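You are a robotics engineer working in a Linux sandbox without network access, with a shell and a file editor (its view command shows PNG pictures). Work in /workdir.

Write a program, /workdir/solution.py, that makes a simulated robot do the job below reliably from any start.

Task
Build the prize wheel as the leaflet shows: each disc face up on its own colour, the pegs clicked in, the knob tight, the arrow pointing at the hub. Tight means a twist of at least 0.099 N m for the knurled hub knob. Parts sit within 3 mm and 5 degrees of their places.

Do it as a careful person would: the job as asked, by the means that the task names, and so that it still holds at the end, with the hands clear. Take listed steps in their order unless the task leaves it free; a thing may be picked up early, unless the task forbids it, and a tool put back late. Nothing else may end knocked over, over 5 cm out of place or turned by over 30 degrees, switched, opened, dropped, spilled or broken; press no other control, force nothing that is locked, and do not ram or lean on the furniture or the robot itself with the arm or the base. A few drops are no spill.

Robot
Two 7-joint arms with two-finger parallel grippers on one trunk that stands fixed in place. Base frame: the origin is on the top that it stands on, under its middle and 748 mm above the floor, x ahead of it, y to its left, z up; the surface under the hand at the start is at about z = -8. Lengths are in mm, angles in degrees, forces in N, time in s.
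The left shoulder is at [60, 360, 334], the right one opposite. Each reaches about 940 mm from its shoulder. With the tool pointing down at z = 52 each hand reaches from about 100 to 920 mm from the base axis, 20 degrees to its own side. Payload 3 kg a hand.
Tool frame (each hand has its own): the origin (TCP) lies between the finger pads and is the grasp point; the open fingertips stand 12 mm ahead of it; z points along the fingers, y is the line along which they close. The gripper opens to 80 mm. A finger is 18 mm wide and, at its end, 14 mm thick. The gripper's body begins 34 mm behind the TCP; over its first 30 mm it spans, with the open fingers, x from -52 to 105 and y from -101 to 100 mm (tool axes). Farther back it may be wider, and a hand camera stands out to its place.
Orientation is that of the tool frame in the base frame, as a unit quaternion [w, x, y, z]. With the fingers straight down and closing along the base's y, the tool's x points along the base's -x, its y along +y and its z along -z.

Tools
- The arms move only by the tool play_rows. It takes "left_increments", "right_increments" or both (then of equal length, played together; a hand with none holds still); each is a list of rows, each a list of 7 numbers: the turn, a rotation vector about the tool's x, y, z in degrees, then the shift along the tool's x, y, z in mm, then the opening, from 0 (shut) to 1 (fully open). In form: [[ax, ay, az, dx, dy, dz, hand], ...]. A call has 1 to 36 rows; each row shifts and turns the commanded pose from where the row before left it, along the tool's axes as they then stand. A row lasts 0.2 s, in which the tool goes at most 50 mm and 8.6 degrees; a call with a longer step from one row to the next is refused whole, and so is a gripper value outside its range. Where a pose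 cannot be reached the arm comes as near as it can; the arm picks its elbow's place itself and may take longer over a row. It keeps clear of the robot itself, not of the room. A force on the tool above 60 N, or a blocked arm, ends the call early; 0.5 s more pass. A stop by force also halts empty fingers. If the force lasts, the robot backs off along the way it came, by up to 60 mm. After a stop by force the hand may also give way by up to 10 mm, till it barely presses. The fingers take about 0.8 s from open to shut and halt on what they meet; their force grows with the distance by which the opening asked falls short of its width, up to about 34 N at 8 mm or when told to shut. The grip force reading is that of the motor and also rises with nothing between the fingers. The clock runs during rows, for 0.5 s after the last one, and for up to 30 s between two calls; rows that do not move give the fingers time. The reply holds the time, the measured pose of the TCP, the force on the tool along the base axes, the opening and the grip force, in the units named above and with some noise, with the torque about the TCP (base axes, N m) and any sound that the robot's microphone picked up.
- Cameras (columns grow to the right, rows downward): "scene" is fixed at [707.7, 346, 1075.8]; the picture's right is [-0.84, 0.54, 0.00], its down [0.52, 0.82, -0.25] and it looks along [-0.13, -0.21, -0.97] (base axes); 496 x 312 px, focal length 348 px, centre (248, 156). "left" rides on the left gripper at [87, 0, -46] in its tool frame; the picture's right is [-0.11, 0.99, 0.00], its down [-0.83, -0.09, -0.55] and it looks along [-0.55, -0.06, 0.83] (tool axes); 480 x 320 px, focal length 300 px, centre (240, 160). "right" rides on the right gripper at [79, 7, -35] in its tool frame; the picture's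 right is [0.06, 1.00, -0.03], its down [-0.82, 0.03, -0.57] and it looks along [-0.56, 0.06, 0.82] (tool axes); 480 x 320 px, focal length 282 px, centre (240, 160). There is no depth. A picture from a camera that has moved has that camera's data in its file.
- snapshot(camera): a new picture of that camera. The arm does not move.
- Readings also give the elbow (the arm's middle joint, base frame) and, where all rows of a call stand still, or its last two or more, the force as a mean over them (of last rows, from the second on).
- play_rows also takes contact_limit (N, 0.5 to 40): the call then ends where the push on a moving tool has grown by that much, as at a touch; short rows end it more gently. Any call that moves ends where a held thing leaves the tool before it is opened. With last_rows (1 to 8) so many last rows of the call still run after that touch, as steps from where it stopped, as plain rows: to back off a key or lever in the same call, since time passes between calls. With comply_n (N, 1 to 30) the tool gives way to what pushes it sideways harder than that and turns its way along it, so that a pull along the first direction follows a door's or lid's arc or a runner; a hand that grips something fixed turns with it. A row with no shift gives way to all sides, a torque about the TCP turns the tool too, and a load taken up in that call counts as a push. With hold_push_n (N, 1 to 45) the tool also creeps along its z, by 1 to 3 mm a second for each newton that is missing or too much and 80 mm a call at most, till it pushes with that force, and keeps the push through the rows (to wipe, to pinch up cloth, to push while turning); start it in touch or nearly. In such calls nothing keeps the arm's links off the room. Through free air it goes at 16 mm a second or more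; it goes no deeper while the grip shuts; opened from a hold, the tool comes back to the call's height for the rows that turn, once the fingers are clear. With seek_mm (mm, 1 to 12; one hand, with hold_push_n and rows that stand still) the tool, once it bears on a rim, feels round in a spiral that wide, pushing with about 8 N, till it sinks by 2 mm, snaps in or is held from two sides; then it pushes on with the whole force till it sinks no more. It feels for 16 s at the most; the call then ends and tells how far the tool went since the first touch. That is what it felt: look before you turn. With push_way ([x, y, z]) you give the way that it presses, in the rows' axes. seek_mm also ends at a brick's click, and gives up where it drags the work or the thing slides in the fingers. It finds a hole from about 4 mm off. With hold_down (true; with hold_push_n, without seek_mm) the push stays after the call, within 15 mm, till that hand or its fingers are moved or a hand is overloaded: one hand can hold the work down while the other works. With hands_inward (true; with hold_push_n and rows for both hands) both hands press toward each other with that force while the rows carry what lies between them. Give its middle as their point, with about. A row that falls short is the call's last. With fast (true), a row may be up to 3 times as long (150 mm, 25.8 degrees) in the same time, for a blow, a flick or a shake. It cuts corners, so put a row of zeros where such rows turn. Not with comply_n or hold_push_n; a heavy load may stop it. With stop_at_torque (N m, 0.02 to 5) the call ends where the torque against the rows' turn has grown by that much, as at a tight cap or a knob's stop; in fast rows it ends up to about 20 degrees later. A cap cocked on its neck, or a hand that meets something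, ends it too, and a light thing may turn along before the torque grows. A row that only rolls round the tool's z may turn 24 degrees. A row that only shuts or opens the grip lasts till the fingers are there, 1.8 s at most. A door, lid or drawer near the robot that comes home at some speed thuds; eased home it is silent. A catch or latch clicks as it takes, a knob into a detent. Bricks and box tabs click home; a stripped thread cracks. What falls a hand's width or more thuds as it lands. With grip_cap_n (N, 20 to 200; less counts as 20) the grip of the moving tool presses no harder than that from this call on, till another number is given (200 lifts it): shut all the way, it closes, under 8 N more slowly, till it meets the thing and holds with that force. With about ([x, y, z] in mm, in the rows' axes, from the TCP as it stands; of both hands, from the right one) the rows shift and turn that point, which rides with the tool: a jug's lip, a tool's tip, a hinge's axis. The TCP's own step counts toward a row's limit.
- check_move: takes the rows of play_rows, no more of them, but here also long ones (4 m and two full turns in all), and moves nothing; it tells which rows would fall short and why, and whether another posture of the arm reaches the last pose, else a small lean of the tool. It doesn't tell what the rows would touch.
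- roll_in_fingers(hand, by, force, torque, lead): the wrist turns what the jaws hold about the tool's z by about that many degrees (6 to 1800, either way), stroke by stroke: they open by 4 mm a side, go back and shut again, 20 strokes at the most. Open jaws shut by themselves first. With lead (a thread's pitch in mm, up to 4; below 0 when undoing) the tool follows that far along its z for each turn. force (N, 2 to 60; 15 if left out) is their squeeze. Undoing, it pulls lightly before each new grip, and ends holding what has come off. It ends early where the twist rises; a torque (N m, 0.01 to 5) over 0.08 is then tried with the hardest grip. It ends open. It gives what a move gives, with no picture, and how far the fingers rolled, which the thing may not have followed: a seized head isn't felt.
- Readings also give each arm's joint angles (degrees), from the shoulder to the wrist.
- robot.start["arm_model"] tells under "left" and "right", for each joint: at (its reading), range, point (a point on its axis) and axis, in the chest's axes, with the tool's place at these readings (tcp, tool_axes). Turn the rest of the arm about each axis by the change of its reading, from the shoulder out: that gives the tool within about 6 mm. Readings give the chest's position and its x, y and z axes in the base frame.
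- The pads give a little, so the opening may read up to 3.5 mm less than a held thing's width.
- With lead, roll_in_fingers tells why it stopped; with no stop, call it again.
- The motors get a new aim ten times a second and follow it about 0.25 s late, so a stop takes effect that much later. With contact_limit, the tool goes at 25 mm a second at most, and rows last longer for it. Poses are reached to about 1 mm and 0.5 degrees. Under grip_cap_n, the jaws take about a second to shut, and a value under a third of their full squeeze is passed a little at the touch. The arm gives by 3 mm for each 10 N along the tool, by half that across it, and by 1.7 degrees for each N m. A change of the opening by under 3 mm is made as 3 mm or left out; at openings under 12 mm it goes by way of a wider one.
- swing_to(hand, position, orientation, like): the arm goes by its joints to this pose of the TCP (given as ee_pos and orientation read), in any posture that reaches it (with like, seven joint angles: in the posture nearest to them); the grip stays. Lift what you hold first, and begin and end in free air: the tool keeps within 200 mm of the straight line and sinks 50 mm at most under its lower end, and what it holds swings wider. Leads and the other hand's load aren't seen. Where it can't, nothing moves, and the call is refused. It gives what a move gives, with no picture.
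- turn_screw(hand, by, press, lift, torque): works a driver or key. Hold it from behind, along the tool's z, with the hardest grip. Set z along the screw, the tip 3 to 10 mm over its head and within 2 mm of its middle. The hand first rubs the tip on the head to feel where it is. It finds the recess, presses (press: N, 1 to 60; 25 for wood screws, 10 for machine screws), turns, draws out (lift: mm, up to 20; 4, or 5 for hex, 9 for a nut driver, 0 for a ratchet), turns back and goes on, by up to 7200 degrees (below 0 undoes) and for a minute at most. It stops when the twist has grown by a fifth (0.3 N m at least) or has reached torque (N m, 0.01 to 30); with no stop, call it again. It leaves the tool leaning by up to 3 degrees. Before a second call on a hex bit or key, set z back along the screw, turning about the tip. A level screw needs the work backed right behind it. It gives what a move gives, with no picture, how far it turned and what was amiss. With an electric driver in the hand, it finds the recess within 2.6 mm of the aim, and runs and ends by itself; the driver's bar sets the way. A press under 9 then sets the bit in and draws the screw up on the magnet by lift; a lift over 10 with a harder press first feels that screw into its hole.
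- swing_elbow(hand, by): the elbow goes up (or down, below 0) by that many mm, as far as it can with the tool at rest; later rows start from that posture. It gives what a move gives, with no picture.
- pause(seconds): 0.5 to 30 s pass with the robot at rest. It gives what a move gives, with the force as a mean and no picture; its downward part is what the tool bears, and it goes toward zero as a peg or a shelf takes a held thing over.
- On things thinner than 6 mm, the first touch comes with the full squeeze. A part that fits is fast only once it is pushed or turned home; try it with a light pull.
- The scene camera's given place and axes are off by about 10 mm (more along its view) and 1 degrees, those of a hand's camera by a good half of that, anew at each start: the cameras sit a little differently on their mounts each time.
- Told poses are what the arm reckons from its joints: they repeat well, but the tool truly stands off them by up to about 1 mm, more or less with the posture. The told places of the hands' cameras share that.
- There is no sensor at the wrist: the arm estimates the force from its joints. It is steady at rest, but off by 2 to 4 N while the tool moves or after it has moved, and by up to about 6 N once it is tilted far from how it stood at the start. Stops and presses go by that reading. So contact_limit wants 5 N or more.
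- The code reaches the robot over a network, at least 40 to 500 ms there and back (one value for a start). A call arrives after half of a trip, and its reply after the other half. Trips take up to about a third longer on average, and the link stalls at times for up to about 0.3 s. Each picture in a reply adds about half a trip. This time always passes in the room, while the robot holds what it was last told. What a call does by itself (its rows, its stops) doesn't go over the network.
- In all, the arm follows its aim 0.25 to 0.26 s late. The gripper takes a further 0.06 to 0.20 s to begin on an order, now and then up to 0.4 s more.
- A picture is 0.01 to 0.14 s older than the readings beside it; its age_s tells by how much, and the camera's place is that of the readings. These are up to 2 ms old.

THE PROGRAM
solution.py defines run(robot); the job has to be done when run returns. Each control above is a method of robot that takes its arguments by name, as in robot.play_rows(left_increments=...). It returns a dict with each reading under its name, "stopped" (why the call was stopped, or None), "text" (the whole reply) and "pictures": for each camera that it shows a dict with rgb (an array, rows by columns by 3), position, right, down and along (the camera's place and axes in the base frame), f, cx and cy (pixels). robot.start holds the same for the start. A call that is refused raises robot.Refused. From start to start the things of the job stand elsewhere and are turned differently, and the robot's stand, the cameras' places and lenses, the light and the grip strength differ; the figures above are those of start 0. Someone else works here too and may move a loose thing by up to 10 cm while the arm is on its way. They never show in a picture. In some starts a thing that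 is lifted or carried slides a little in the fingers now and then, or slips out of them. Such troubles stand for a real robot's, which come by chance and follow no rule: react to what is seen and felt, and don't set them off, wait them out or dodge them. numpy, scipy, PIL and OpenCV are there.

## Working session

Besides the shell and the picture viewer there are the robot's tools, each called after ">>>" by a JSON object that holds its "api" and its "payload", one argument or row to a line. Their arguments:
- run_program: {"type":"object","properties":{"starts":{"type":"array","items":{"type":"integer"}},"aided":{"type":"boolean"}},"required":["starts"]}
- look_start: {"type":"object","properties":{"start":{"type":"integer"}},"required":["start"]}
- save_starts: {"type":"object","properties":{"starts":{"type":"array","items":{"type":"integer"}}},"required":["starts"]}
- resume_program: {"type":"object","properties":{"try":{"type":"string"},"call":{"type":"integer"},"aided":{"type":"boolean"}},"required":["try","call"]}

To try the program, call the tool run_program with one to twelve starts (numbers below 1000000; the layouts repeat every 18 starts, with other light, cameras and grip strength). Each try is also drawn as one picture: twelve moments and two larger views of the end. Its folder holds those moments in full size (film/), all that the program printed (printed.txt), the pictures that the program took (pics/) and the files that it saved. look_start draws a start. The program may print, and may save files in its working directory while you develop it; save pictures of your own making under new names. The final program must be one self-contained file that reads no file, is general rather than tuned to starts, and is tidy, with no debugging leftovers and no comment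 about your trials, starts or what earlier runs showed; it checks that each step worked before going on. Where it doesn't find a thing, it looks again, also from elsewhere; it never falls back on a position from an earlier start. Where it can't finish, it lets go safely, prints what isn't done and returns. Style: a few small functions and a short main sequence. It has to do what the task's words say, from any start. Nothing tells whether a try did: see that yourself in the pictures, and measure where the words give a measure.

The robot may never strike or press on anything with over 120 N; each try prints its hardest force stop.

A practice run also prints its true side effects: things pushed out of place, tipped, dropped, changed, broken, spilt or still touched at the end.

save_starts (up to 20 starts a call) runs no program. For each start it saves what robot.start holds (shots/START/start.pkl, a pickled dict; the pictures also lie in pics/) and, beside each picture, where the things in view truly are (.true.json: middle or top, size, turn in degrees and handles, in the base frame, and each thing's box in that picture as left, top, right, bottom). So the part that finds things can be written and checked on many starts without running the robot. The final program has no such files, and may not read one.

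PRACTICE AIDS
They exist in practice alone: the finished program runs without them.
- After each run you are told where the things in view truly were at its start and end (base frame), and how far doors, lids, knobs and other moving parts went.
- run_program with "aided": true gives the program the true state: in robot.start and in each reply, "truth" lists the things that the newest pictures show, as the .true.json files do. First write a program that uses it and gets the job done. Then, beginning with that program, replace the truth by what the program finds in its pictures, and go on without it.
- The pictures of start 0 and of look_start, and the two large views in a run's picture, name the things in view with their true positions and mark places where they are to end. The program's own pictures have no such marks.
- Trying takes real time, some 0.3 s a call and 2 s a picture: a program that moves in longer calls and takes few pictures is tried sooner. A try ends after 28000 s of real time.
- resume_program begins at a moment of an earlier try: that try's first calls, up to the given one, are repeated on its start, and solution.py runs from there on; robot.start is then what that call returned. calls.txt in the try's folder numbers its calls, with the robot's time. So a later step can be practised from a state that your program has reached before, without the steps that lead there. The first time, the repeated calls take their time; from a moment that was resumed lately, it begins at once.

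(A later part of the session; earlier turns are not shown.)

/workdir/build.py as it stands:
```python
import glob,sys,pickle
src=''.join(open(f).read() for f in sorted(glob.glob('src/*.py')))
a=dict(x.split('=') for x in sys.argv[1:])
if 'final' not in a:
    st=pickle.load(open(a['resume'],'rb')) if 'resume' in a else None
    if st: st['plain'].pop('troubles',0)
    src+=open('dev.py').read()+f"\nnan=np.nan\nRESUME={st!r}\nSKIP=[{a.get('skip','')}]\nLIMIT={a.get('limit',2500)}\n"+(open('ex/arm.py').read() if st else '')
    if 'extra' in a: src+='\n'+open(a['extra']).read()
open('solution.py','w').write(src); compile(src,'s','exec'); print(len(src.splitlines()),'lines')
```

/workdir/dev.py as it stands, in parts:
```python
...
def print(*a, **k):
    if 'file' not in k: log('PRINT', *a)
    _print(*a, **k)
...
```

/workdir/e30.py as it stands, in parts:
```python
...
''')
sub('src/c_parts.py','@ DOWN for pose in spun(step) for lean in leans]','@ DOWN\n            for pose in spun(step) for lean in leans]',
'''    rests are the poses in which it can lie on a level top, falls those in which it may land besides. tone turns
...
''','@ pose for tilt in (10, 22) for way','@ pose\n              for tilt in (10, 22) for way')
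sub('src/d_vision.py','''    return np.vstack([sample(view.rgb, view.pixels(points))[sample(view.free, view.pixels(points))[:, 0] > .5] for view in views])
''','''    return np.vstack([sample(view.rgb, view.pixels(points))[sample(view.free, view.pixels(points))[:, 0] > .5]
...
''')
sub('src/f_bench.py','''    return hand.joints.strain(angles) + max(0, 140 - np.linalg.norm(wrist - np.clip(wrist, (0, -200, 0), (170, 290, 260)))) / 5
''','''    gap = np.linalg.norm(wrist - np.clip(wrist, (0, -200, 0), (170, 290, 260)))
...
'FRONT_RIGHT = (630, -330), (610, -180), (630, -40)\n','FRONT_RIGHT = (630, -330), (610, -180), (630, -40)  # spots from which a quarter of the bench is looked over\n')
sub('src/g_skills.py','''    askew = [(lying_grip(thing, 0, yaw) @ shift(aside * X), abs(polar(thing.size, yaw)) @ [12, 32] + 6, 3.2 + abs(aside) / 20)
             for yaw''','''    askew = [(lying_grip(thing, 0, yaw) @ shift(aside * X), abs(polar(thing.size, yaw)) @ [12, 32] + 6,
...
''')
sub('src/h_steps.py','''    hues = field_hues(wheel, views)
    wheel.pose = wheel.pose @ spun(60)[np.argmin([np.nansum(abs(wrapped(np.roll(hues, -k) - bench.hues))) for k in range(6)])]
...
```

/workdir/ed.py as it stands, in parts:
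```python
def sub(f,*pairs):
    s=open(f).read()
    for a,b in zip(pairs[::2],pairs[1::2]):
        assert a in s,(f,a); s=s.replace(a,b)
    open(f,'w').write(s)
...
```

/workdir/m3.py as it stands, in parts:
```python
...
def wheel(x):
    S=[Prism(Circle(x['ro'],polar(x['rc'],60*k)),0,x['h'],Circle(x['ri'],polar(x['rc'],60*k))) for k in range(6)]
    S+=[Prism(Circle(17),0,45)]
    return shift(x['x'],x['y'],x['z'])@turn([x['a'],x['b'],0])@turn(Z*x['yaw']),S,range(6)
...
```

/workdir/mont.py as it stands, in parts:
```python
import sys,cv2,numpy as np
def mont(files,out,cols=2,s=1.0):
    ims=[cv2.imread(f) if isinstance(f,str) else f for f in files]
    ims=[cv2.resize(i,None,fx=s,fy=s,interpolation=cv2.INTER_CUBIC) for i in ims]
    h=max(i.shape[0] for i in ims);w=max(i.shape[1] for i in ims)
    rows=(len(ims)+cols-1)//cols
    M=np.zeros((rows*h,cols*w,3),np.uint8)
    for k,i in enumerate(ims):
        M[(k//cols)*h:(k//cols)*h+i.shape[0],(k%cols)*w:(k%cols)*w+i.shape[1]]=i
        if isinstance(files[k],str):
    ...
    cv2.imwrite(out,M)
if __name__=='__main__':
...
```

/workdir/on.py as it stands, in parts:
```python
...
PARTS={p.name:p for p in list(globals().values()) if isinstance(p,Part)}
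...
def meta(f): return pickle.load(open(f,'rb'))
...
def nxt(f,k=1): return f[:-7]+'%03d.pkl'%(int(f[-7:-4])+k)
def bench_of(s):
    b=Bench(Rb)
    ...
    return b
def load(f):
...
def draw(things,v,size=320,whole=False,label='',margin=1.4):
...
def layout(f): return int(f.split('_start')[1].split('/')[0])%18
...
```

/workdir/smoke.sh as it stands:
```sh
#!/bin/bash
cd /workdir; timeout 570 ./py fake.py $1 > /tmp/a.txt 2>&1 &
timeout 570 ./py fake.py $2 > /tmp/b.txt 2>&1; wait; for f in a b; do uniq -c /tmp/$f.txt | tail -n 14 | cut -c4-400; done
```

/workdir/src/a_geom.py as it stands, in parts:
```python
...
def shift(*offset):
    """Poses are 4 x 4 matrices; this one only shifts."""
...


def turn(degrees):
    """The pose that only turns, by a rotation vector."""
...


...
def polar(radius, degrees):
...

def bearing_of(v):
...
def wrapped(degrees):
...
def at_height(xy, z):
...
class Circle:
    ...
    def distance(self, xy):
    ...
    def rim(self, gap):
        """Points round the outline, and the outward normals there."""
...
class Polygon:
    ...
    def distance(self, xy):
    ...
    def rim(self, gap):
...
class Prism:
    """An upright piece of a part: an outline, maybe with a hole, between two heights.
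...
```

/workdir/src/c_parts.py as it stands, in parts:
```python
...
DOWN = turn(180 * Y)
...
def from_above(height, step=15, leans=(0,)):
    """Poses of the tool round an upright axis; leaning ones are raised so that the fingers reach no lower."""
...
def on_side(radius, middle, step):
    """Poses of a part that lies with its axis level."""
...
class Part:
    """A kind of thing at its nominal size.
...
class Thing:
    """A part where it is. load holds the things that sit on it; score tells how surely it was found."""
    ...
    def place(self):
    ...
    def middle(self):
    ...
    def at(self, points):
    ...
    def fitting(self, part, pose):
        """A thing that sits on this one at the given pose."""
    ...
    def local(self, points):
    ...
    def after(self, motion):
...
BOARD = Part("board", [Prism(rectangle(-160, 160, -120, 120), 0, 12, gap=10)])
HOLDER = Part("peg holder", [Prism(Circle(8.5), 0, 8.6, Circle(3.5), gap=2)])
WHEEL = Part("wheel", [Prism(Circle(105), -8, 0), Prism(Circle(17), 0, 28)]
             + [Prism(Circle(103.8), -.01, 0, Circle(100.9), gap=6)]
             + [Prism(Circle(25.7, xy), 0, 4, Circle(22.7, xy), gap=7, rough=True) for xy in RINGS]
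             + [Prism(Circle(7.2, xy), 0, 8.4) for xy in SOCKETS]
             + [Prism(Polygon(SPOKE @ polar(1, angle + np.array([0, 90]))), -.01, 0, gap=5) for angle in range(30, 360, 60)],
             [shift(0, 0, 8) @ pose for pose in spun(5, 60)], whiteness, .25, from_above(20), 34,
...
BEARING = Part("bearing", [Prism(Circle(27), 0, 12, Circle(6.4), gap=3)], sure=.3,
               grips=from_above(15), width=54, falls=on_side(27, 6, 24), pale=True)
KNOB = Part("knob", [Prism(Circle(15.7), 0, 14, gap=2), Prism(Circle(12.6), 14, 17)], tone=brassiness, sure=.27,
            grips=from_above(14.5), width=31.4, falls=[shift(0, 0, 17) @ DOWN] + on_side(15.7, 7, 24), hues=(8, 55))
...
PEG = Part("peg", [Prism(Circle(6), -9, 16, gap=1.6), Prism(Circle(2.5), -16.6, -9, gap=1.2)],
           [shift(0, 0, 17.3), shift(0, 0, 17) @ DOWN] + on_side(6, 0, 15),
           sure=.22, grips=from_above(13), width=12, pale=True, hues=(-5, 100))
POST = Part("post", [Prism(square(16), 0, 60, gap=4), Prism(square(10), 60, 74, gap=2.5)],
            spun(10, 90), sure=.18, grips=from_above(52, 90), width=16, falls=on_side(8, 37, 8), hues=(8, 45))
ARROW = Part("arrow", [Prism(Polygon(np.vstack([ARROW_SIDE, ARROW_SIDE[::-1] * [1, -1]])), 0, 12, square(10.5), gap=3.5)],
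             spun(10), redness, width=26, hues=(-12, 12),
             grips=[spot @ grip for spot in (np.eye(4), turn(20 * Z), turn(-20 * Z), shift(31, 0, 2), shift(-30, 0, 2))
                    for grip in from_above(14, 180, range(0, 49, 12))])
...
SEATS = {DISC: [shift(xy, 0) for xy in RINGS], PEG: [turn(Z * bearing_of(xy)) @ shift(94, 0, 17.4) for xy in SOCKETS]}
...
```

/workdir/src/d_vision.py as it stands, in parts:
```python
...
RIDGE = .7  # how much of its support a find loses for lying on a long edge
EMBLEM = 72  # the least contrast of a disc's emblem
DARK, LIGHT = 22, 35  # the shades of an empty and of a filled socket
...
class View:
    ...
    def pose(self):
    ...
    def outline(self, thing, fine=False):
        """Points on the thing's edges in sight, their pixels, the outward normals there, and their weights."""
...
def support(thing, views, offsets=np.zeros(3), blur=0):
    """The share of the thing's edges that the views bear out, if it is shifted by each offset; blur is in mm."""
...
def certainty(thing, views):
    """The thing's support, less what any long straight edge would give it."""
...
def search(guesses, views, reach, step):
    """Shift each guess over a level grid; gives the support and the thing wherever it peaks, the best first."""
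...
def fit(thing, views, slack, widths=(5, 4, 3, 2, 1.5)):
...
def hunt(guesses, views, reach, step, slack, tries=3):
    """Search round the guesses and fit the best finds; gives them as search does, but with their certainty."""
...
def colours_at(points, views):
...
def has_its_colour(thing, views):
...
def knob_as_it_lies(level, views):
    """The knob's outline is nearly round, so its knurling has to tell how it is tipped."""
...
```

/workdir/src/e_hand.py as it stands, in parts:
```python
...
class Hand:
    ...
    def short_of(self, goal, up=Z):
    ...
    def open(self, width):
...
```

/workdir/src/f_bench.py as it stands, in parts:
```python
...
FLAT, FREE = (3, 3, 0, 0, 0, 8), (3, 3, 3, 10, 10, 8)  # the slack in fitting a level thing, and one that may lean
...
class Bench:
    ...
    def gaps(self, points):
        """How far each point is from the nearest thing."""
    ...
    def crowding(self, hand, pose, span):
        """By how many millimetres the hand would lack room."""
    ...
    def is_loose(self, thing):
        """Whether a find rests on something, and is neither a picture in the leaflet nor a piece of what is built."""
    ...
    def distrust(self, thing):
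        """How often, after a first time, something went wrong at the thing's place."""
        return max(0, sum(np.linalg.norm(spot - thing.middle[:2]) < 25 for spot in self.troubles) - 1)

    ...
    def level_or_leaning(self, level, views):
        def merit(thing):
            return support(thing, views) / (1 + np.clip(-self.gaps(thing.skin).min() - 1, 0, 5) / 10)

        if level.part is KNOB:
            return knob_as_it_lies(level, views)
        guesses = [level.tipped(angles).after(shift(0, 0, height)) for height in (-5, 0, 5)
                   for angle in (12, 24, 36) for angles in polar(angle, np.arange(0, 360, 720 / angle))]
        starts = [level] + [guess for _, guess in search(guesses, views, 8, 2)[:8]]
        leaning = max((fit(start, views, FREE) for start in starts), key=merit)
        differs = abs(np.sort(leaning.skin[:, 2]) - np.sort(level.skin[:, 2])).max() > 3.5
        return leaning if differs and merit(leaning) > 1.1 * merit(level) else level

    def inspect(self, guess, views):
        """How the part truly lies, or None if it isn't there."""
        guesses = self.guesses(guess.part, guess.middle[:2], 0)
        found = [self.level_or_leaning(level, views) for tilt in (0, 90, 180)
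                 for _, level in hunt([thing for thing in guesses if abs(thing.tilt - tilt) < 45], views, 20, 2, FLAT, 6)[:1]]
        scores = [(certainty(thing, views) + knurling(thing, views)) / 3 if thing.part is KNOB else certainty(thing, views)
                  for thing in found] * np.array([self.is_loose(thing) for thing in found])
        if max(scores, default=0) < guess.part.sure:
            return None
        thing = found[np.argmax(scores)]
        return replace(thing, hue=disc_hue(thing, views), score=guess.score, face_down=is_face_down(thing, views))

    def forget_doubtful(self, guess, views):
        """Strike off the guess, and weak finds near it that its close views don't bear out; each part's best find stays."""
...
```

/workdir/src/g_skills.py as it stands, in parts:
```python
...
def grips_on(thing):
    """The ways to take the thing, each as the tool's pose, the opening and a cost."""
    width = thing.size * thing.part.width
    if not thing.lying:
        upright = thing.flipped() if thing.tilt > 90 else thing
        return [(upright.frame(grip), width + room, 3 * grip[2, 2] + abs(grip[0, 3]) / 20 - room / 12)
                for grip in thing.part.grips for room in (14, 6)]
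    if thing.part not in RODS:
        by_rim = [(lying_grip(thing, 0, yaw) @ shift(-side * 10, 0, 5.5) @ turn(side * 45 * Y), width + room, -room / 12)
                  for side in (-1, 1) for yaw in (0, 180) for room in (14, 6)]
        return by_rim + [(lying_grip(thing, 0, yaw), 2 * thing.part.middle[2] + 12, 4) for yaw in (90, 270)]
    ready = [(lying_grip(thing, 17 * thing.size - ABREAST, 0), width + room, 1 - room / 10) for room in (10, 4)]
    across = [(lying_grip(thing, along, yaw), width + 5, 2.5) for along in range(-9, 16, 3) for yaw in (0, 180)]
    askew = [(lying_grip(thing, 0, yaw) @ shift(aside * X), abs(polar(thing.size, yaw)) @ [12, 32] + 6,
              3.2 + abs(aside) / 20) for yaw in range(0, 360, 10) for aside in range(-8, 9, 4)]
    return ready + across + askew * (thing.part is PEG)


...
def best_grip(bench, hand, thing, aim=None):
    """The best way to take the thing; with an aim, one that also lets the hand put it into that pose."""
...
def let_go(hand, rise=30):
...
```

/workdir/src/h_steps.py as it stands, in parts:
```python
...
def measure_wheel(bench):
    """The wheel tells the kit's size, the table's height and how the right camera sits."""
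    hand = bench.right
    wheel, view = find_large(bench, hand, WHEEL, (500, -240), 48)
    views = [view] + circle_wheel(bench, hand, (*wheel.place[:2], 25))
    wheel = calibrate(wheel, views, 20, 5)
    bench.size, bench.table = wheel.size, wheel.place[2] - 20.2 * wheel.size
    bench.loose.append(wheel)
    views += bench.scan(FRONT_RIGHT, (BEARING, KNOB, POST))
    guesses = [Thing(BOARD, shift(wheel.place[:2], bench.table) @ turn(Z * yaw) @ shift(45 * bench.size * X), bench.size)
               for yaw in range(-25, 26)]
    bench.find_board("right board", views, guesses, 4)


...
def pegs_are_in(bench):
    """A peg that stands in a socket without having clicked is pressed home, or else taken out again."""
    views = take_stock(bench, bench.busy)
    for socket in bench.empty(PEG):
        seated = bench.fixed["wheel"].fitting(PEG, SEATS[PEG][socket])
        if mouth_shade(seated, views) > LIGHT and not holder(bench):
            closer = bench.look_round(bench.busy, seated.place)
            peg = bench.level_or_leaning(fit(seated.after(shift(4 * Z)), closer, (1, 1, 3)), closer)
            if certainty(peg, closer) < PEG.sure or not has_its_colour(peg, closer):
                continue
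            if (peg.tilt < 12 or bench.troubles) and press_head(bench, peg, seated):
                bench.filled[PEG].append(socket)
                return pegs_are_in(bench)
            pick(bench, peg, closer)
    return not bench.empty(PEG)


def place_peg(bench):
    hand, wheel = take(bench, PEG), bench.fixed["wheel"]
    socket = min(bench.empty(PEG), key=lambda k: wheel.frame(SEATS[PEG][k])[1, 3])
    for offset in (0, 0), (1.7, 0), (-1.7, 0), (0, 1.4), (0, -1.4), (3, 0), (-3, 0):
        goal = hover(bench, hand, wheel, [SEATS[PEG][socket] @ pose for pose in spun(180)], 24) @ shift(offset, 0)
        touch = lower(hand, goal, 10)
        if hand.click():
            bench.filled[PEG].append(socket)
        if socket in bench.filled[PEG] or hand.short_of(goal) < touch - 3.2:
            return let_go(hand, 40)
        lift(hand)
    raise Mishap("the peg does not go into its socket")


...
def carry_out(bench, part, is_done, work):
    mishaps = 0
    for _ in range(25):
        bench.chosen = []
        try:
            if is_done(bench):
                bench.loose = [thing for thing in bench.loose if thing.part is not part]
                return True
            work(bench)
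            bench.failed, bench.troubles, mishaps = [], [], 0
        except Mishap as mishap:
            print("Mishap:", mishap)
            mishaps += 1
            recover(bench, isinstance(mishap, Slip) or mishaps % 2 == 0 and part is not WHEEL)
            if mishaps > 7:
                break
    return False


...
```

```bash
cd /workdir && cat > t85.py <<'EOF'
# colour shares: real results vs ghost guesses
from on import *
import re
C=[c for c in pickle.load(open('/tmp/cases.pkl','rb')) if c['kind']=='ins' and c['f']>'runs/032']
TAG={'place_peg':('rim peg',PEG),'set_post':('pointer post',POST),'screw_knob':('knob',KNOB),'fit_arrow':('arrow',ARROW),'mount_bearing':('bearing',BEARING)}
def share(thing,views):
    body=thing.part.prisms[0]
    xy=body.outline.rim(3)[0]
    pts=np.vstack([at_height(xy,z) for z in np.linspace(body.foot,body.top,6)])
    points=.7*thing.at(pts)+.3*thing.at(pts).mean(0)
    col=colours_at(points,views)
    if not len(col): return np.nan,np.nan
    h=bearing_of(((col**2.2)@polar(1,np.array([0,120,240]))).T)
    ok=(h>=thing.part.hues[0])&(h<=thing.part.hues[1])
    pale=col.min(1)>.33*col.max(1)+15
    return ok.mean(), pale.mean(), np.percentile(abs(wrapped(h-np.median(h))),80)
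out=[]
for k,c in enumerate(C[int(sys.argv[1])::2]):
    tag=c['tag'].split('.')[0]
    if tag not in TAG: continue
    name,part=TAG[tag]
    V=[load(c['f']),load(nxt(c['f']))]; b=V[1].bench
    g=min([t for t in b.loose if t.part is part],key=lambda t:np.linalg.norm(t.place-c['guess']))
    T=[t for t in c['truth'] if name in t['name'] and np.linalg.norm(g.middle[:2]-t['centre'][:2])<25]
    if g.score==1: continue
    if T and np.linalg.norm(g.middle-T[0]['centre'])>5: continue
    t=fit(g,V,FLAT) if T else g
    out.append((part.name,bool(T),V[0].name,g.score,certainty(t,V),*share(t,V),t.place[2]-b.table,'None' in c['line']))
pickle.dump(out,open(f'/tmp/o{sys.argv[1]}.pkl','wb'))
EOF
(timeout 570 ./py t85.py 0 > /tmp/a.txt 2>&1 & timeout 570 ./py t85.py 1 > /tmp/b.txt 2>&1; wait); tail -n 3 /tmp/a.txt /tmp/b.txt; cat > t86.py <<'EOF'
import pickle,numpy as np
np.set_printoptions(suppress=True,precision=2,linewidth=200)
O=[o for k in '01' for o in pickle.load(open(f'/tmp/o{k}.pkl','rb')) if len(o)==10]
for p in sorted({o[0] for o in O}):
    for real in 1,0:
        A=np.array([o[3:9] for o in O if o[0]==p and o[1]==real])
        if len(A):
            print(p,'real' if real else 'ghost',len(A))
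            for i,n in enumerate(['score','cert','hue share','pale share','spread']): print('    ',n,np.percentile(A[:,i],[0,2,10,25,50,75,90,98,100]))
EOF
./py t86.py
```

```text
==> /tmp/a.txt <==

==> /tmp/b.txt <==
arrow real 55
     score [0.33 0.34 0.39 0.46 0.5  0.52 0.54 0.59 0.6 ]
     cert [0.32 0.34 0.35 0.4  0.46 0.49 0.51 0.55 0.55]
     hue share [0.55 0.66 1.   1.   1.   1.   1.   1.   1.  ]
     pale share [0.   0.   0.   0.   0.   0.   0.   0.2  0.26]
     spread [ 0.18  0.18  0.34  0.44  0.66  0.91  1.18 23.61 30.59]
arrow ghost 11
     score [0.15 0.15 0.15 0.15 0.16 0.17 0.18 0.21 0.22]
     cert [-0.05 -0.05 -0.03 -0.01  0.02  0.07  0.1   0.11  0.11]
     hue share [0.16 0.18 0.28 0.4  0.54 0.58 0.61 0.62 0.62]
     pale share [0.11 0.13 0.21 0.27 0.38 0.46 0.56 0.67 0.7 ]
     spread [10.27 11.37 15.79 19.13 28.23 29.78 30.19 47.27 51.54]
bearing real 60
     score [0.27 0.45 0.47 0.51 0.54 0.56 0.58 0.6  0.6 ]
     cert [0.39 0.41 0.43 0.46 0.49 0.52 0.54 0.57 0.58]
     hue share [1. 1. 1. 1. 1. 1. 1. 1. 1.]
     pale share [1. 1. 1. 1. 1. 1. 1. 1. 1.]
     spread [0.57 0.58 0.76 0.92 1.17 1.47 1.85 2.18 2.38]
bearing ghost 1
     score [0.55 0.55 0.55 0.55 0.55 0.55 0.55 0.55 0.55]
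     cert [0.4 0.4 0.4 0.4 0.4 0.4 0.4 0.4 0.4]
     hue share [1. 1. 1. 1. 1. 1. 1. 1. 1.]
     pale share [1. 1. 1. 1. 1. 1. 1. 1. 1.]
     spread [0.74 0.74 0.74 0.74 0.74 0.74 0.74 0.74 0.74]
knob real 53
     score [0.23 0.24 0.35 0.37 0.44 0.5  0.53 0.55 0.56]
     cert [0.   0.05 0.24 0.38 0.44 0.47 0.5  0.53 0.53]
     hue share [0.92 0.93 0.97 1.   1.   1.   1.   1.   1.  ]
     pale share [0.   0.   0.   0.   0.   0.02 0.04 0.17 0.19]
     spread [ 1.83  2.43  2.83  3.09  3.59  4.24  5.78 12.16 12.67]
knob ghost 217
     score [0.2  0.2  0.21 0.22 0.25 0.34 0.44 0.55 0.57]
     cert [-0.11 -0.09 -0.04 -0.02  0.02  0.11  0.42  0.49  0.52]
     hue share [0.26 0.3  0.51 0.7  0.97 1.   1.   1.   1.  ]
     pale share [0.   0.   0.   0.03 0.26 0.52 0.84 0.98 1.  ]
     spread [  0.97   2.     2.94   3.73   6.33  22.24  72.32 167.84 171.23]
peg real 335
     score [0.18 0.23 0.28 0.31 0.34 0.38 0.41 0.44 0.49]
     cert [0.15 0.23 0.27 0.29 0.32 0.34 0.36 0.38 0.41]
     hue share [0.93 1.   1.   1.   1.   1.   1.   1.   1.  ]
     pale share [0.64 0.85 0.98 1.   1.   1.   1.   1.   1.  ]
     spread [ 0.66  1.05  1.29  1.99  3.18  6.38 11.78 18.   23.79]
peg ghost 259
     score [0.15 0.15 0.16 0.17 0.19 0.22 0.27 0.32 0.42]
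     cert [-0.09 -0.05 -0.03 -0.01  0.02  0.05  0.1   0.27  0.36]
     hue share [0.   0.13 0.65 1.   1.   1.   1.   1.   1.  ]
     pale share [0.   0.02 0.31 0.54 0.75 0.99 1.   1.   1.  ]
     spread [  0.61   1.01   1.59   2.66   5.52  14.78  50.14 131.93 156.23]
post real 55
     score [0.14 0.15 0.21 0.25 0.28 0.31 0.33 0.35 0.36]
     cert [0.24 0.25 0.26 0.28 0.3  0.33 0.34 0.35 0.37]
     hue share [0.76 0.87 1.   1.   1.   1.   1.   1.   1.  ]
     pale share [0.   0.   0.02 0.16 0.41 0.49 0.52 0.65 0.66]
     spread [ 0.94  1.53  1.79  5.46  8.06 10.52 13.57 17.88 18.26]
post ghost 152
     score [0.09 0.1  0.14 0.14 0.16 0.18 0.2  0.22 0.25]
     cert [-0.05 -0.04 -0.01  0.01  0.02  0.05  0.07  0.09  0.11]
     hue share [0.38 0.5  0.61 0.77 0.91 1.   1.   1.   1.  ]
     pale share [0.02 0.04 0.17 0.34 0.64 0.87 0.98 1.   1.  ]
     spread [  0.66   1.     1.82   3.37   6.58  14.82  35.34 142.1  161.54]
```

```bash
cd /workdir && cat > t87.py <<'EOF'
from on import *
ims=[]
for run in sorted(glob.glob('runs/0[34][189]_*'))[1:22]:
    fs=[f for f in sorted(glob.glob(run+'/v01*.pkl'))]
    if not fs: continue
    b=bench_of(meta(fs[0])['state']); B=b.fixed.get('right board')
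    P=max([t for t in b.loose if t.part is POST],key=lambda t:t.score,default=None); W=[t for t in b.loose if t.part is WHEEL]
    if B and P and W: print(run[5:],layout(fs[0]),B.local(P.place),B.local(W[0].place))
V=[load('runs/041_start99/v%03d.pkl'%n) for n in (153,154,155)]; B=V[0].bench.fixed['right board']
best=[]
for h in 12,14,16,18,20,22:
  for r,ri in (16,11.5),(17,12),(18,12.5),(19,13):
    part=Part('h',[Prism(Circle(r),0,h,Circle(ri),gap=2)])
    g=search([B.fitting(part,shift(115,-85,12))],V,20,1.5)[0][1]; t=fit(g,V,FLAT[:2]); best.append((round(support(t,V),2),h,r,B.local(t.place)))
print(sorted(best,key=lambda x:-x[0])[:4])
EOF
./py t87.py
```

```text
038_start79 7 [120.07 -72.13   0.  ] [-45.98  -0.59  20.2 ]
038_start80 8 [119.53 -75.6   12.2 ] [-44.79  -0.1   20.2 ]
038_start81 9 [ 120.39 -104.81   12.2 ] [-44.64  -0.27  20.2 ]
038_start82 10 [119.52 -74.98  12.2 ] [-45.06   0.19  20.2 ]
038_start83 11 [119.91 -74.78  12.2 ] [-44.93   0.28  20.2 ]
038_start84 12 [135.34 -53.07  12.2 ] [-45.24  -0.02  20.2 ]
038_start85 13 [118.94 -75.02  12.2 ] [-45.31   0.27  20.2 ]
038_start86 14 [119.51 -75.44  12.2 ] [-45.23  -0.51  20.2 ]
039_start87 15 [119.28 -74.05  12.2 ] [-45.38  -0.07  20.2 ]
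039_start88 16 [119.66 -74.51  12.2 ] [-45.06   0.18  20.2 ]
039_start89 17 [104.77 -54.01  12.2 ] [-45.2   -0.17  20.2 ]
039_start90 0 [119.88 -73.57  12.2 ] [-45.06   0.14  20.2 ]
039_start91 1 [46.97 39.84  0.  ] [-44.82  -0.23  20.2 ]
039_start92 2 [106.18 -99.02  12.2 ] [-45.02  -0.21  20.2 ]
039_start93 3 [119.18 -74.37  12.2 ] [-45.13  -0.14  20.2 ]
039_start94 4 [119.73 -75.34  12.2 ] [-45.36   0.02  20.2 ]
041_start100 10 [118.92 -74.76  12.2 ] [-45.52   0.01  20.2 ]
041_start101 11 [119.69 -74.82  12.2 ] [-44.84   0.03  20.2 ]
041_start102 12 [136.14 -53.46  12.2 ] [-44.97   0.13  20.2 ]
041_start95 5 [137.5  -53.09  12.2 ] [-45.14   0.29  20.2 ]
041_start96 6 [119.63 -74.65  12.2 ] [-45.23   0.16  20.2 ]
[(np.float64(0.5), 12, 17, array([119.3 , -76.74,  12.  ])), (np.float64(0.35), 14, 17, array([119.24, -78.58,  12.  ])), (np.float64(0.34), 12, 16, array([119.27, -77.53,  12.  ])), (np.float64(0.34), 14, 16, array([119.22, -78.05,  12.  ]))]
```

```bash
cd /workdir && cat > e31.py <<'EOF'
from ed import *
sub('src/c_parts.py','''WHEEL = Part("wheel"''','''RACK = Part("post holder and wheel's dowel",
            [Prism(Circle(17, (120, -75)), 0, 12, Circle(12, (120, -75)), gap=3), Prism(Circle(6, (-45, 0)), 0, 18)])
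WHEEL = Part("wheel"''','''           [shift(0, 0, 17.3), shift(0, 0, 17) @ DOWN] + on_side(6, 0, 15),
           sure=.22, grips=from_above(13), width=12, pale=True, hues=(-5, 100))''','''           [shift(0, 0, 17.3)] + on_side(6, 0, 15),
           sure=.22, grips=from_above(13), width=12, falls=[shift(0, 0, 17) @ DOWN], pale=True, hues=(-5, 100))''')
sub('src/f_bench.py','''            return knob_as_it_lies(level, views)
''','''            return knob_as_it_lies(level, views)
        if level.tilt > 135:
            return level
''','leaning if differs and merit(leaning) > 1.1 * merit(level) else level','leaning if merit(leaning) > (1.1 if differs else 1.4) * merit(level) else level',
'if max(scores, default=0) < guess.part.sure:','if max(scores, default=0) < max(guess.part.sure, CHANCE):',
'''        """How often, after a first time, something went wrong at the thing's place."""
''','''        """How often, after a first time, something went wrong at the place of a thing that has rivals."""
        if thing.part not in SEATS and thing.score > 1.5 * thing.part.sure:
            return 0
''')
sub('src/d_vision.py','EMBLEM = 72','CHANCE = .22  # the certainty that a free fit to mere clutter may reach\nEMBLEM = 72')
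sub('src/g_skills.py','''width + 5, 2.5) for along in range(-9, 16, 3) for yaw in (0, 180)]''','''width + 5, 2.5)
              for along in range(-9 if thing.part is PEG else -27, 16, 3) for yaw in (0, 180)]''')
sub('src/h_steps.py','''    guesses = [Thing(BOARD, shift(wheel.place[:2], bench.table) @ turn(Z * yaw) @ shift(45 * bench.size * X), bench.size)
               for yaw in range(-25, 26)]
''','''    board = Thing(BOARD, shift(45 * bench.size, 0, bench.table), bench.size)
    board.load = [board.fitting(RACK, shift(12 * Z))]
    guesses = [board.after(shift(wheel.place[:2], 0) @ turn(Z * yaw)) for yaw in range(-25, 26)]
''','''            bench.filled[PEG].append(socket)
        if socket in bench.filled[PEG] or hand.short_of(goal) < touch - 3.2:
            return let_go(hand, 40)
''','''            bench.filled[PEG].append(socket)
            return let_go(hand, 40)
        if hand.short_of(goal) < touch - 3.2:
            bench.doubt = goal[:2, 3]
            return let_go(hand, 40)
''','''                bench.filled[PEG].append(socket)
                return pegs_are_in''','''                bench.filled[PEG].append(socket)
                bench.doubt = None
                return pegs_are_in''','''def place_peg(bench):
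''','''def place_peg(bench):
    """A peg that sinks without a click is let go, to be looked at; one that stays on the rim is tried a little aside."""
''','''if thing.part is not part]
                return True''','''if thing.part is not part]
                bench.doubt = None
                return True''')
EOF
./py e31.py; cat > t88.py <<'EOF'
from on import *
for n in 218,221:
    vs=[load(f'runs/041_start100/v{k:03d}.pkl') for k in (n,n+1)]; b=vs[1].bench; b.missed={PEG}
    G=[t for t in b.guesses(PEG,np.array([360.,2]),0) if abs(t.tilt-90)<45]
    for s,t in search(G,vs,20,2)[:14]: print(n,f'{s:.2f}',t.middle,round(bearing_of(t.pose[:2,2])),has_its_colour(t,vs),f'{b.gaps(t.skin).min():.1f}',b.is_loose(t))
EOF
./py t88.py
```

```text
218 0.19 [380.27  14.07  39.24] -165 True -0.6 True
218 0.18 [346.14  12.25  43.24] -120 True -1.3 True
218 0.17 [375.73  11.93  39.24] 15 True -2.0 True
218 0.16 [359.86  -0.25  35.24] 60 True -0.0 True
218 0.16 [378.27  12.07  35.24] -165 True 0.0 True
218 0.15 [374.27   6.07  47.24] -165 False -4.4 True
218 0.15 [366.2    6.2   35.24] -135 True -0.0 True
218 0.15 [378.25  14.14  35.24] -150 True -0.2 True
218 0.15 [359.8    1.8   35.24] 45 True -0.0 True
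218 0.15 [350.27   6.07  43.24] -165 True -0.9 True
218 0.15 [346.14  10.25  39.24] -120 True -2.0 True
218 0.15 [379.73  -2.07  43.24] 15 False -4.5 False
218 0.15 [379.73 -18.07  43.24] 15 True -5.7 False
218 0.15 [377.73  -4.07  47.24] 15 False -1.7 True
221 0.19 [380.27  12.07  35.24] -165 True -1.9 True
221 0.19 [346.14  12.25  43.24] -120 True -0.4 True
221 0.18 [380.27  14.07  39.24] -165 True -3.9 True
221 0.17 [346.14  10.25  39.24] -120 True -2.0 True
221 0.16 [378.25  14.14  35.24] -150 True -1.6 True
221 0.16 [377.73  11.93  39.24] 15 True -3.4 True
221 0.16 [345.86   9.75  39.24] 60 True -5.0 True
221 0.15 [379.73  -2.07  43.24] 15 False -4.5 False
221 0.15 [370.25   4.14  47.24] -150 False 0.7 True
221 0.15 [345.86  11.75  35.24] 60 True -3.4 True
221 0.15 [370.27  18.07  47.24] -165 False 1.9 True
221 0.15 [366.25   6.14  35.24] -150 True -1.3 True
221 0.15 [380.28  14.    39.24] 180 True -4.7 True
221 0.15 [379.73 -18.07  43.24] 15 True -5.7 False
```

```bash
cd /workdir && cat > t89.py <<'EOF'
from on import *
ALL=pickle.load(open('/tmp/cases.pkl','rb'))
def onwheel(c,b):
    W=b.fixed['wheel']
    return [t for t in c['truth'] if 'rim peg' in t['name'] and t['tilt']>30 and t['centre'][2]>b.table+20 and np.linalg.norm(W.place[:2]-t['centre'][:2])<165 and t['centre'][2]<W.place[2]+25 and b.fixed['stand'].distance(np.r_[t['centre'][:2],b.table+9][None])<0]
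sel=[]
for c in ALL:
    if c['kind']=='ins' and 'place_peg' in c['tag'] and c['guess'][2]>15:
        b=bench_of(meta(c['f'])['state'])
        if b.fixed['stand'].distance(np.r_[c['guess'][:2],b.table+9][None])<0: sel.append((c,[t for t in onwheel(c,b) if np.linalg.norm(c['guess'][:2]-t['centre'][:2])<24]))
sel=[s for k,s in enumerate(sel) if s[1] or k%4==0]
for c,T in sel[int(sys.argv[1])::2]:
    V=[load(c['f']),load(nxt(c['f']))]; b=V[1].bench; b.missed={PEG}; out=f"{len(T)} {V[0].name}"
    for tone in colour,whiteness:
        PEG.tone=tone
        found=[b.level_or_leaning(l,V) for _,l in hunt([t for t in b.guesses(PEG,c['guess'][:2],0) if t.lying],V,20,2,FLAT,6)[:1]]
        for t in found: out+=f" | c {certainty(t,V):.2f} loose {int(b.is_loose(t))} z {t.place[2]-b.table:.0f}"+(f" err {np.linalg.norm(t.middle-T[0]['centre']):.1f} tilt {t.tilt:.0f}/{T[0]['tilt']}" if T else '')
    print(out,flush=True)
EOF
(timeout 570 ./py t89.py 0 > /tmp/a.txt 2>&1 & timeout 570 ./py t89.py 1 > /tmp/b.txt 2>&1; wait); sort /tmp/a.txt /tmp/b.txt
```

```text
0 024/12:125 | c 0.15 loose 0 z 51
0 024/12:140 | c 0.21 loose 0 z 48 | c 0.17 loose 1 z 47
0 024/12:151 | c 0.09 loose 0 z 23 | c 0.15 loose 0 z 23
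0 027/23:193 | c 0.11 loose 0 z 22 | c 0.16 loose 1 z 26
0 027/23:216 | c 0.13 loose 1 z 49 | c 0.11 loose 1 z 54
0 027/34:140 | c 0.22 loose 0 z 53 | c 0.13 loose 1 z 59
0 027/34:169 | c 0.17 loose 1 z 53 | c 0.19 loose 1 z 60
0 027/34:186 | c 0.13 loose 0 z 25 | c 0.14 loose 0 z 24
0 027/34:212 | c 0.17 loose 1 z 56 | c 0.20 loose 1 z 55
0 027/34:250 | c 0.11 loose 0 z 25 | c 0.15 loose 0 z 25
0 032/40:226 | c 0.13 loose 1 z 52
0 032/40:247
0 033/52:169 | c 0.10 loose 1 z 25
0 033/53:158 | c 0.11 loose 0 z 49 | c 0.16 loose 0 z 43
0 033/53:177 | c 0.16 loose 1 z 51 | c 0.11 loose 1 z 45
0 033/53:190 | c 0.14 loose 1 z 40 | c 0.19 loose 1 z 45
0 034/59:141 | c 0.16 loose 0 z 54 | c 0.24 loose 1 z 42
0 034/64:118 | c 0.10 loose 0 z 23 | c 0.15 loose 0 z 23
0 034/64:193 | c 0.14 loose 1 z 43 | c 0.16 loose 1 z 43
0 034/64:303 | c 0.11 loose 1 z 24 | c 0.15 loose 1 z 26
0 034/66:104 | c 0.14 loose 0 z 52 | c 0.18 loose 1 z 53
0 034/69:107 | c 0.10 loose 0 z 18 | c 0.17 loose 0 z 33
0 034/69:138 | c 0.17 loose 1 z 52 | c 0.19 loose 1 z 46
0 034/69:166 | c 0.10 loose 1 z 59 | c 0.21 loose 0 z 53
0 034/69:179 | c 0.15 loose 1 z 58 | c 0.18 loose 1 z 46
0 034/69:194 | c 0.14 loose 1 z 50 | c 0.19 loose 1 z 46
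0 035/76:137 | c 0.10 loose 0 z 25 | c 0.17 loose 0 z 28
0 035/76:156
0 035/76:169 | c 0.09 loose 0 z 25 | c 0.13 loose 0 z 25
0 037/64:006 | c 0.19 loose 1 z 39 | c 0.16 loose 1 z 53
0 037/64:024 | c 0.18 loose 1 z 51 | c 0.13 loose 1 z 47
0 037/64:075 | c 0.20 loose 1 z 51 | c 0.19 loose 1 z 51
0 037/64:104 | c 0.14 loose 1 z 38 | c 0.12 loose 0 z 55
0 038/79:159 | c 0.13 loose 1 z 50 | c 0.14 loose 1 z 57
0 038/81:141 | c 0.09 loose 1 z 23 | c 0.18 loose 0 z 29
0 038/81:157 | c 0.14 loose 0 z 49 | c 0.22 loose 0 z 60
0 038/81:180 | c 0.11 loose 1 z 28
0 038/81:209 | c 0.18 loose 1 z 55 | c 0.19 loose 1 z 43
0 039/89:160 | c 0.12 loose 1 z 57 | c 0.17 loose 0 z 51
0 041/100:160 | c 0.23 loose 1 z 53 | c 0.15 loose 0 z 51
0 041/100:260 | c 0.14 loose 1 z 23 | c 0.10 loose 1 z 23
0 041/100:285 | c 0.15 loose 0 z 23 | c 0.17 loose 0 z 31
0 041/100:331 | c 0.12 loose 1 z 23 | c 0.18 loose 1 z 24
0 041/95:140 | c 0.15 loose 1 z 50 | c 0.17 loose 1 z 50
0 041/98:149 | c 0.14 loose 1 z 60 | c 0.19 loose 1 z 56
0 041/98:165 | c 0.17 loose 1 z 54 | c 0.19 loose 1 z 48
1 032/42:146 | c 0.34 loose 1 z 43 err 0.3 tilt 90/89 | c 0.45 loose 1 z 43 err 0.3 tilt 90/89
1 033/52:171 | c 0.40 loose 1 z 26 err 1.0 tilt 90/90 | c 0.31 loose 1 z 25 err 1.0 tilt 90/90
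1 034/64:146 | c 0.32 loose 1 z 43 err 1.0 tilt 90/90 | c 0.24 loose 1 z 43 err 1.2 tilt 90/90
1 034/64:154 | c 0.31 loose 1 z 43 err 0.9 tilt 90/90 | c 0.26 loose 1 z 43 err 0.9 tilt 90/90
1 034/64:172 | c 0.34 loose 1 z 43 err 0.8 tilt 90/90 | c 0.34 loose 1 z 43 err 0.7 tilt 90/90
1 034/64:230 | c 0.31 loose 1 z 43 err 1.3 tilt 90/90 | c 0.33 loose 1 z 43 err 1.1 tilt 90/90
1 034/64:238 | c 0.30 loose 1 z 43 err 1.3 tilt 90/90 | c 0.34 loose 1 z 43 err 1.2 tilt 90/90
1 034/64:246 | c 0.31 loose 1 z 43 err 0.5 tilt 90/90 | c 0.31 loose 1 z 43 err 0.4 tilt 90/90
1 034/64:262 | c 0.33 loose 1 z 43 err 1.3 tilt 90/90 | c 0.32 loose 1 z 43 err 1.3 tilt 90/90
1 034/64:270 | c 0.35 loose 1 z 43 err 1.6 tilt 90/90 | c 0.36 loose 1 z 43 err 1.7 tilt 90/90
1 034/64:278 | c 0.32 loose 1 z 43 err 0.7 tilt 90/90 | c 0.34 loose 1 z 43 err 0.6 tilt 90/90
1 041/100:218 | c 0.24 loose 1 z 43 err 0.7 tilt 90/90 | c 0.28 loose 1 z 43 err 0.3 tilt 90/90
1 041/100:221 | c 0.15 loose 1 z 51 err 19.2 tilt 90/90 | c 0.25 loose 1 z 43 err 0.5 tilt 90/90
1 041/100:232 | c 0.22 loose 1 z 43 err 0.8 tilt 90/90 | c 0.25 loose 1 z 43 err 0.4 tilt 90/90
1 041/100:241 | c 0.17 loose 1 z 48 err 27.4 tilt 107/90 | c 0.25 loose 1 z 43 err 0.5 tilt 90/90
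1 041/100:329 | c 0.17 loose 1 z 51 err 20.1 tilt 90/90 | c 0.22 loose 1 z 43 err 0.8 tilt 90/90
```

```bash
cd /workdir; cat > t90.py <<'EOF'
from on import *
import re
C=[c for c in pickle.load(open('/tmp/cases.pkl','rb')) if c['kind']=='ins' and c['f']>'runs/038' and 'None' not in c['line']]
n=0
for c in C[int(sys.argv[1])::2]:
    V=[load(c['f']),load(nxt(c['f']))]; b=V[1].bench
    m=re.search(r'-> (\S+) \[([^]]*)\] tilt (\d+)',c['line']); part=PARTS[m.group(1)]; old=np.array(m.group(2).split(),float)
    g=min([t for t in b.loose if t.part is part],key=lambda t:np.linalg.norm(t.place-c['guess'])); b.loose.remove(g)
    if int(m.group(3))>60 and part is not PEG: b.missed={part}
    t=b.inspect(g,V); n+=1
    if t is None or np.linalg.norm(t.place-old)>.7 or abs(t.tilt-int(m.group(3)))>1: print(V[0].name,t and (t.place,round(t.tilt)),'was',c['line'].split('->')[1].strip()[:95],flush=True)
print(n)
EOF
(timeout 570 ./py t90.py 0 > /tmp/a.txt 2>&1 & timeout 570 ./py t90.py 1 > /tmp/b.txt 2>&1; wait); sort /tmp/a.txt /tmp/b.txt | sed 's/  */ /g'
```

```text
038/79:251 None was post [431.2 353.5 11.7] tilt 93 ERR [-183.5 777.7 -37.3] true tilt 0 pointe c 0.18
039/93:047 (array([ 596.83, -232.34, 7.17]), 0) was knob [ 596.4 -232.5 7.5] tilt 3 c 0.49
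041/100:108 (array([564.79, 376.88, 19.72]), 9) was peg [564. 376.1 25.9] tilt 170 ERR [0. 0.1 5.9] true tilt 8 rim pe c 0.27
041/100:218 None was peg [360.4 1.8 35.2] tilt 90 ERR [0.4 0.8 0.2] true tilt 90 rim pe c 0.24
041/98:047 (array([ 573.78, -210.68, 7.82]), 0) was knob [ 573.4 -210.5 8.1] tilt 3 c 0.50
041/99:216 None was post [518.5 154.8 48.3] tilt 93 ERR [-49. 471.2 34.7] true tilt 90 pointe c 0.20
041/99:322 None was post [ 720.9 -464.3 3.8] tilt 93 ERR [151.3 -78.5 -10. ] true tilt 90 pointe c 0.18
251
251
```

```bash
cd /workdir && cat > t91.py <<'EOF'
from on import *
V=[load('runs/041_start99/v%03d.pkl'%n) for n in (153,154)]; b=V[1].bench; B=b.fixed['right board']; B.load=[B.fitting(RACK,shift(12*Z))]; b.missed={POST}
g=max([t for t in b.loose if t.part is POST],key=lambda t:t.score); b.forget_doubtful(g,V); t=b.inspect(g,V)
for k in range(4):
    grip,o=best_grip(b,b.right,t); b.failed+=[grip]; print(t.local(grip[:3,3]),o,b.crowding(b.right,grip,o),grip[:3,0])
cv2.imwrite('/tmp/m.png',np.hstack([draw([t,*B.load],v,320) for v in V]))
EOF
./py t91.py; python3 build.py limit=2600; ./smoke.sh "9 slip=post" "10 flip=1"
```

```text
[-8.27 -0.   14.74] 20.09095916994592 0.2484194443446454 [-0.77 -0.64 -0.  ]
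[-8.27  0.    8.37] 20.09095916994592 0.23179825427685533 [-0.77 -0.64 -0.  ]
[-8.27  0.   11.55] 20.09095916994592 0.23999555502405115 [-0.77 -0.64 -0.  ]
[-8.27 -0.   14.74] 20.09095916994592 0.2484194443446454 [ 0.77  0.64 -0.  ]
1861 lines
   1 Mishap: the post slipped out of the fingers
   1 end 770.2000000000332 calls 592 pics 156 MB 267
   1 cpu 138 [('wh', 0, 0, 20), ('be', 0, 0, 1), ('kn', 0, 0, 47), ('po', -57, 117, 0), ('di', 20, 57, 20), ('di', -59, -11, 20), ('di', -20, -57, 20), ('di', -39, 45, 20), ('di', 39, -45, 20), ('di', 59, 11, 20), ('pe', 83, -29, 36), ('pe', 16, -86, 36), ('pe', -84, 29, 36), ('pe', -67, -58, 36), ('pe', 66, 57, 36), ('pe', -17, 86, 36), ('ar', -57, 117, 57)]
   1 peak MB 267
   1 end 732.4000000000264 calls 562 pics 146 MB 271
   1 cpu 110 [('wh', 0, 0, 20), ('be', 0, 0, 1), ('kn', 0, 0, 47), ('po', -93, 93, 0), ('di', -43, -43, 20), ('di', 58, -16, 20), ('di', 43, 43, 20), ('di', 16, -58, 20), ('di', -16, 58, 20), ('di', -58, 16, 20), ('pe', 62, -62, 36), ('pe', -23, -85, 36), ('pe', 85, 23, 36), ('pe', -86, -23, 36), ('pe', -63, 62, 36), ('pe', 22, 85, 36), ('ar', -92, 93, 57)]
   1 peak MB 271
```

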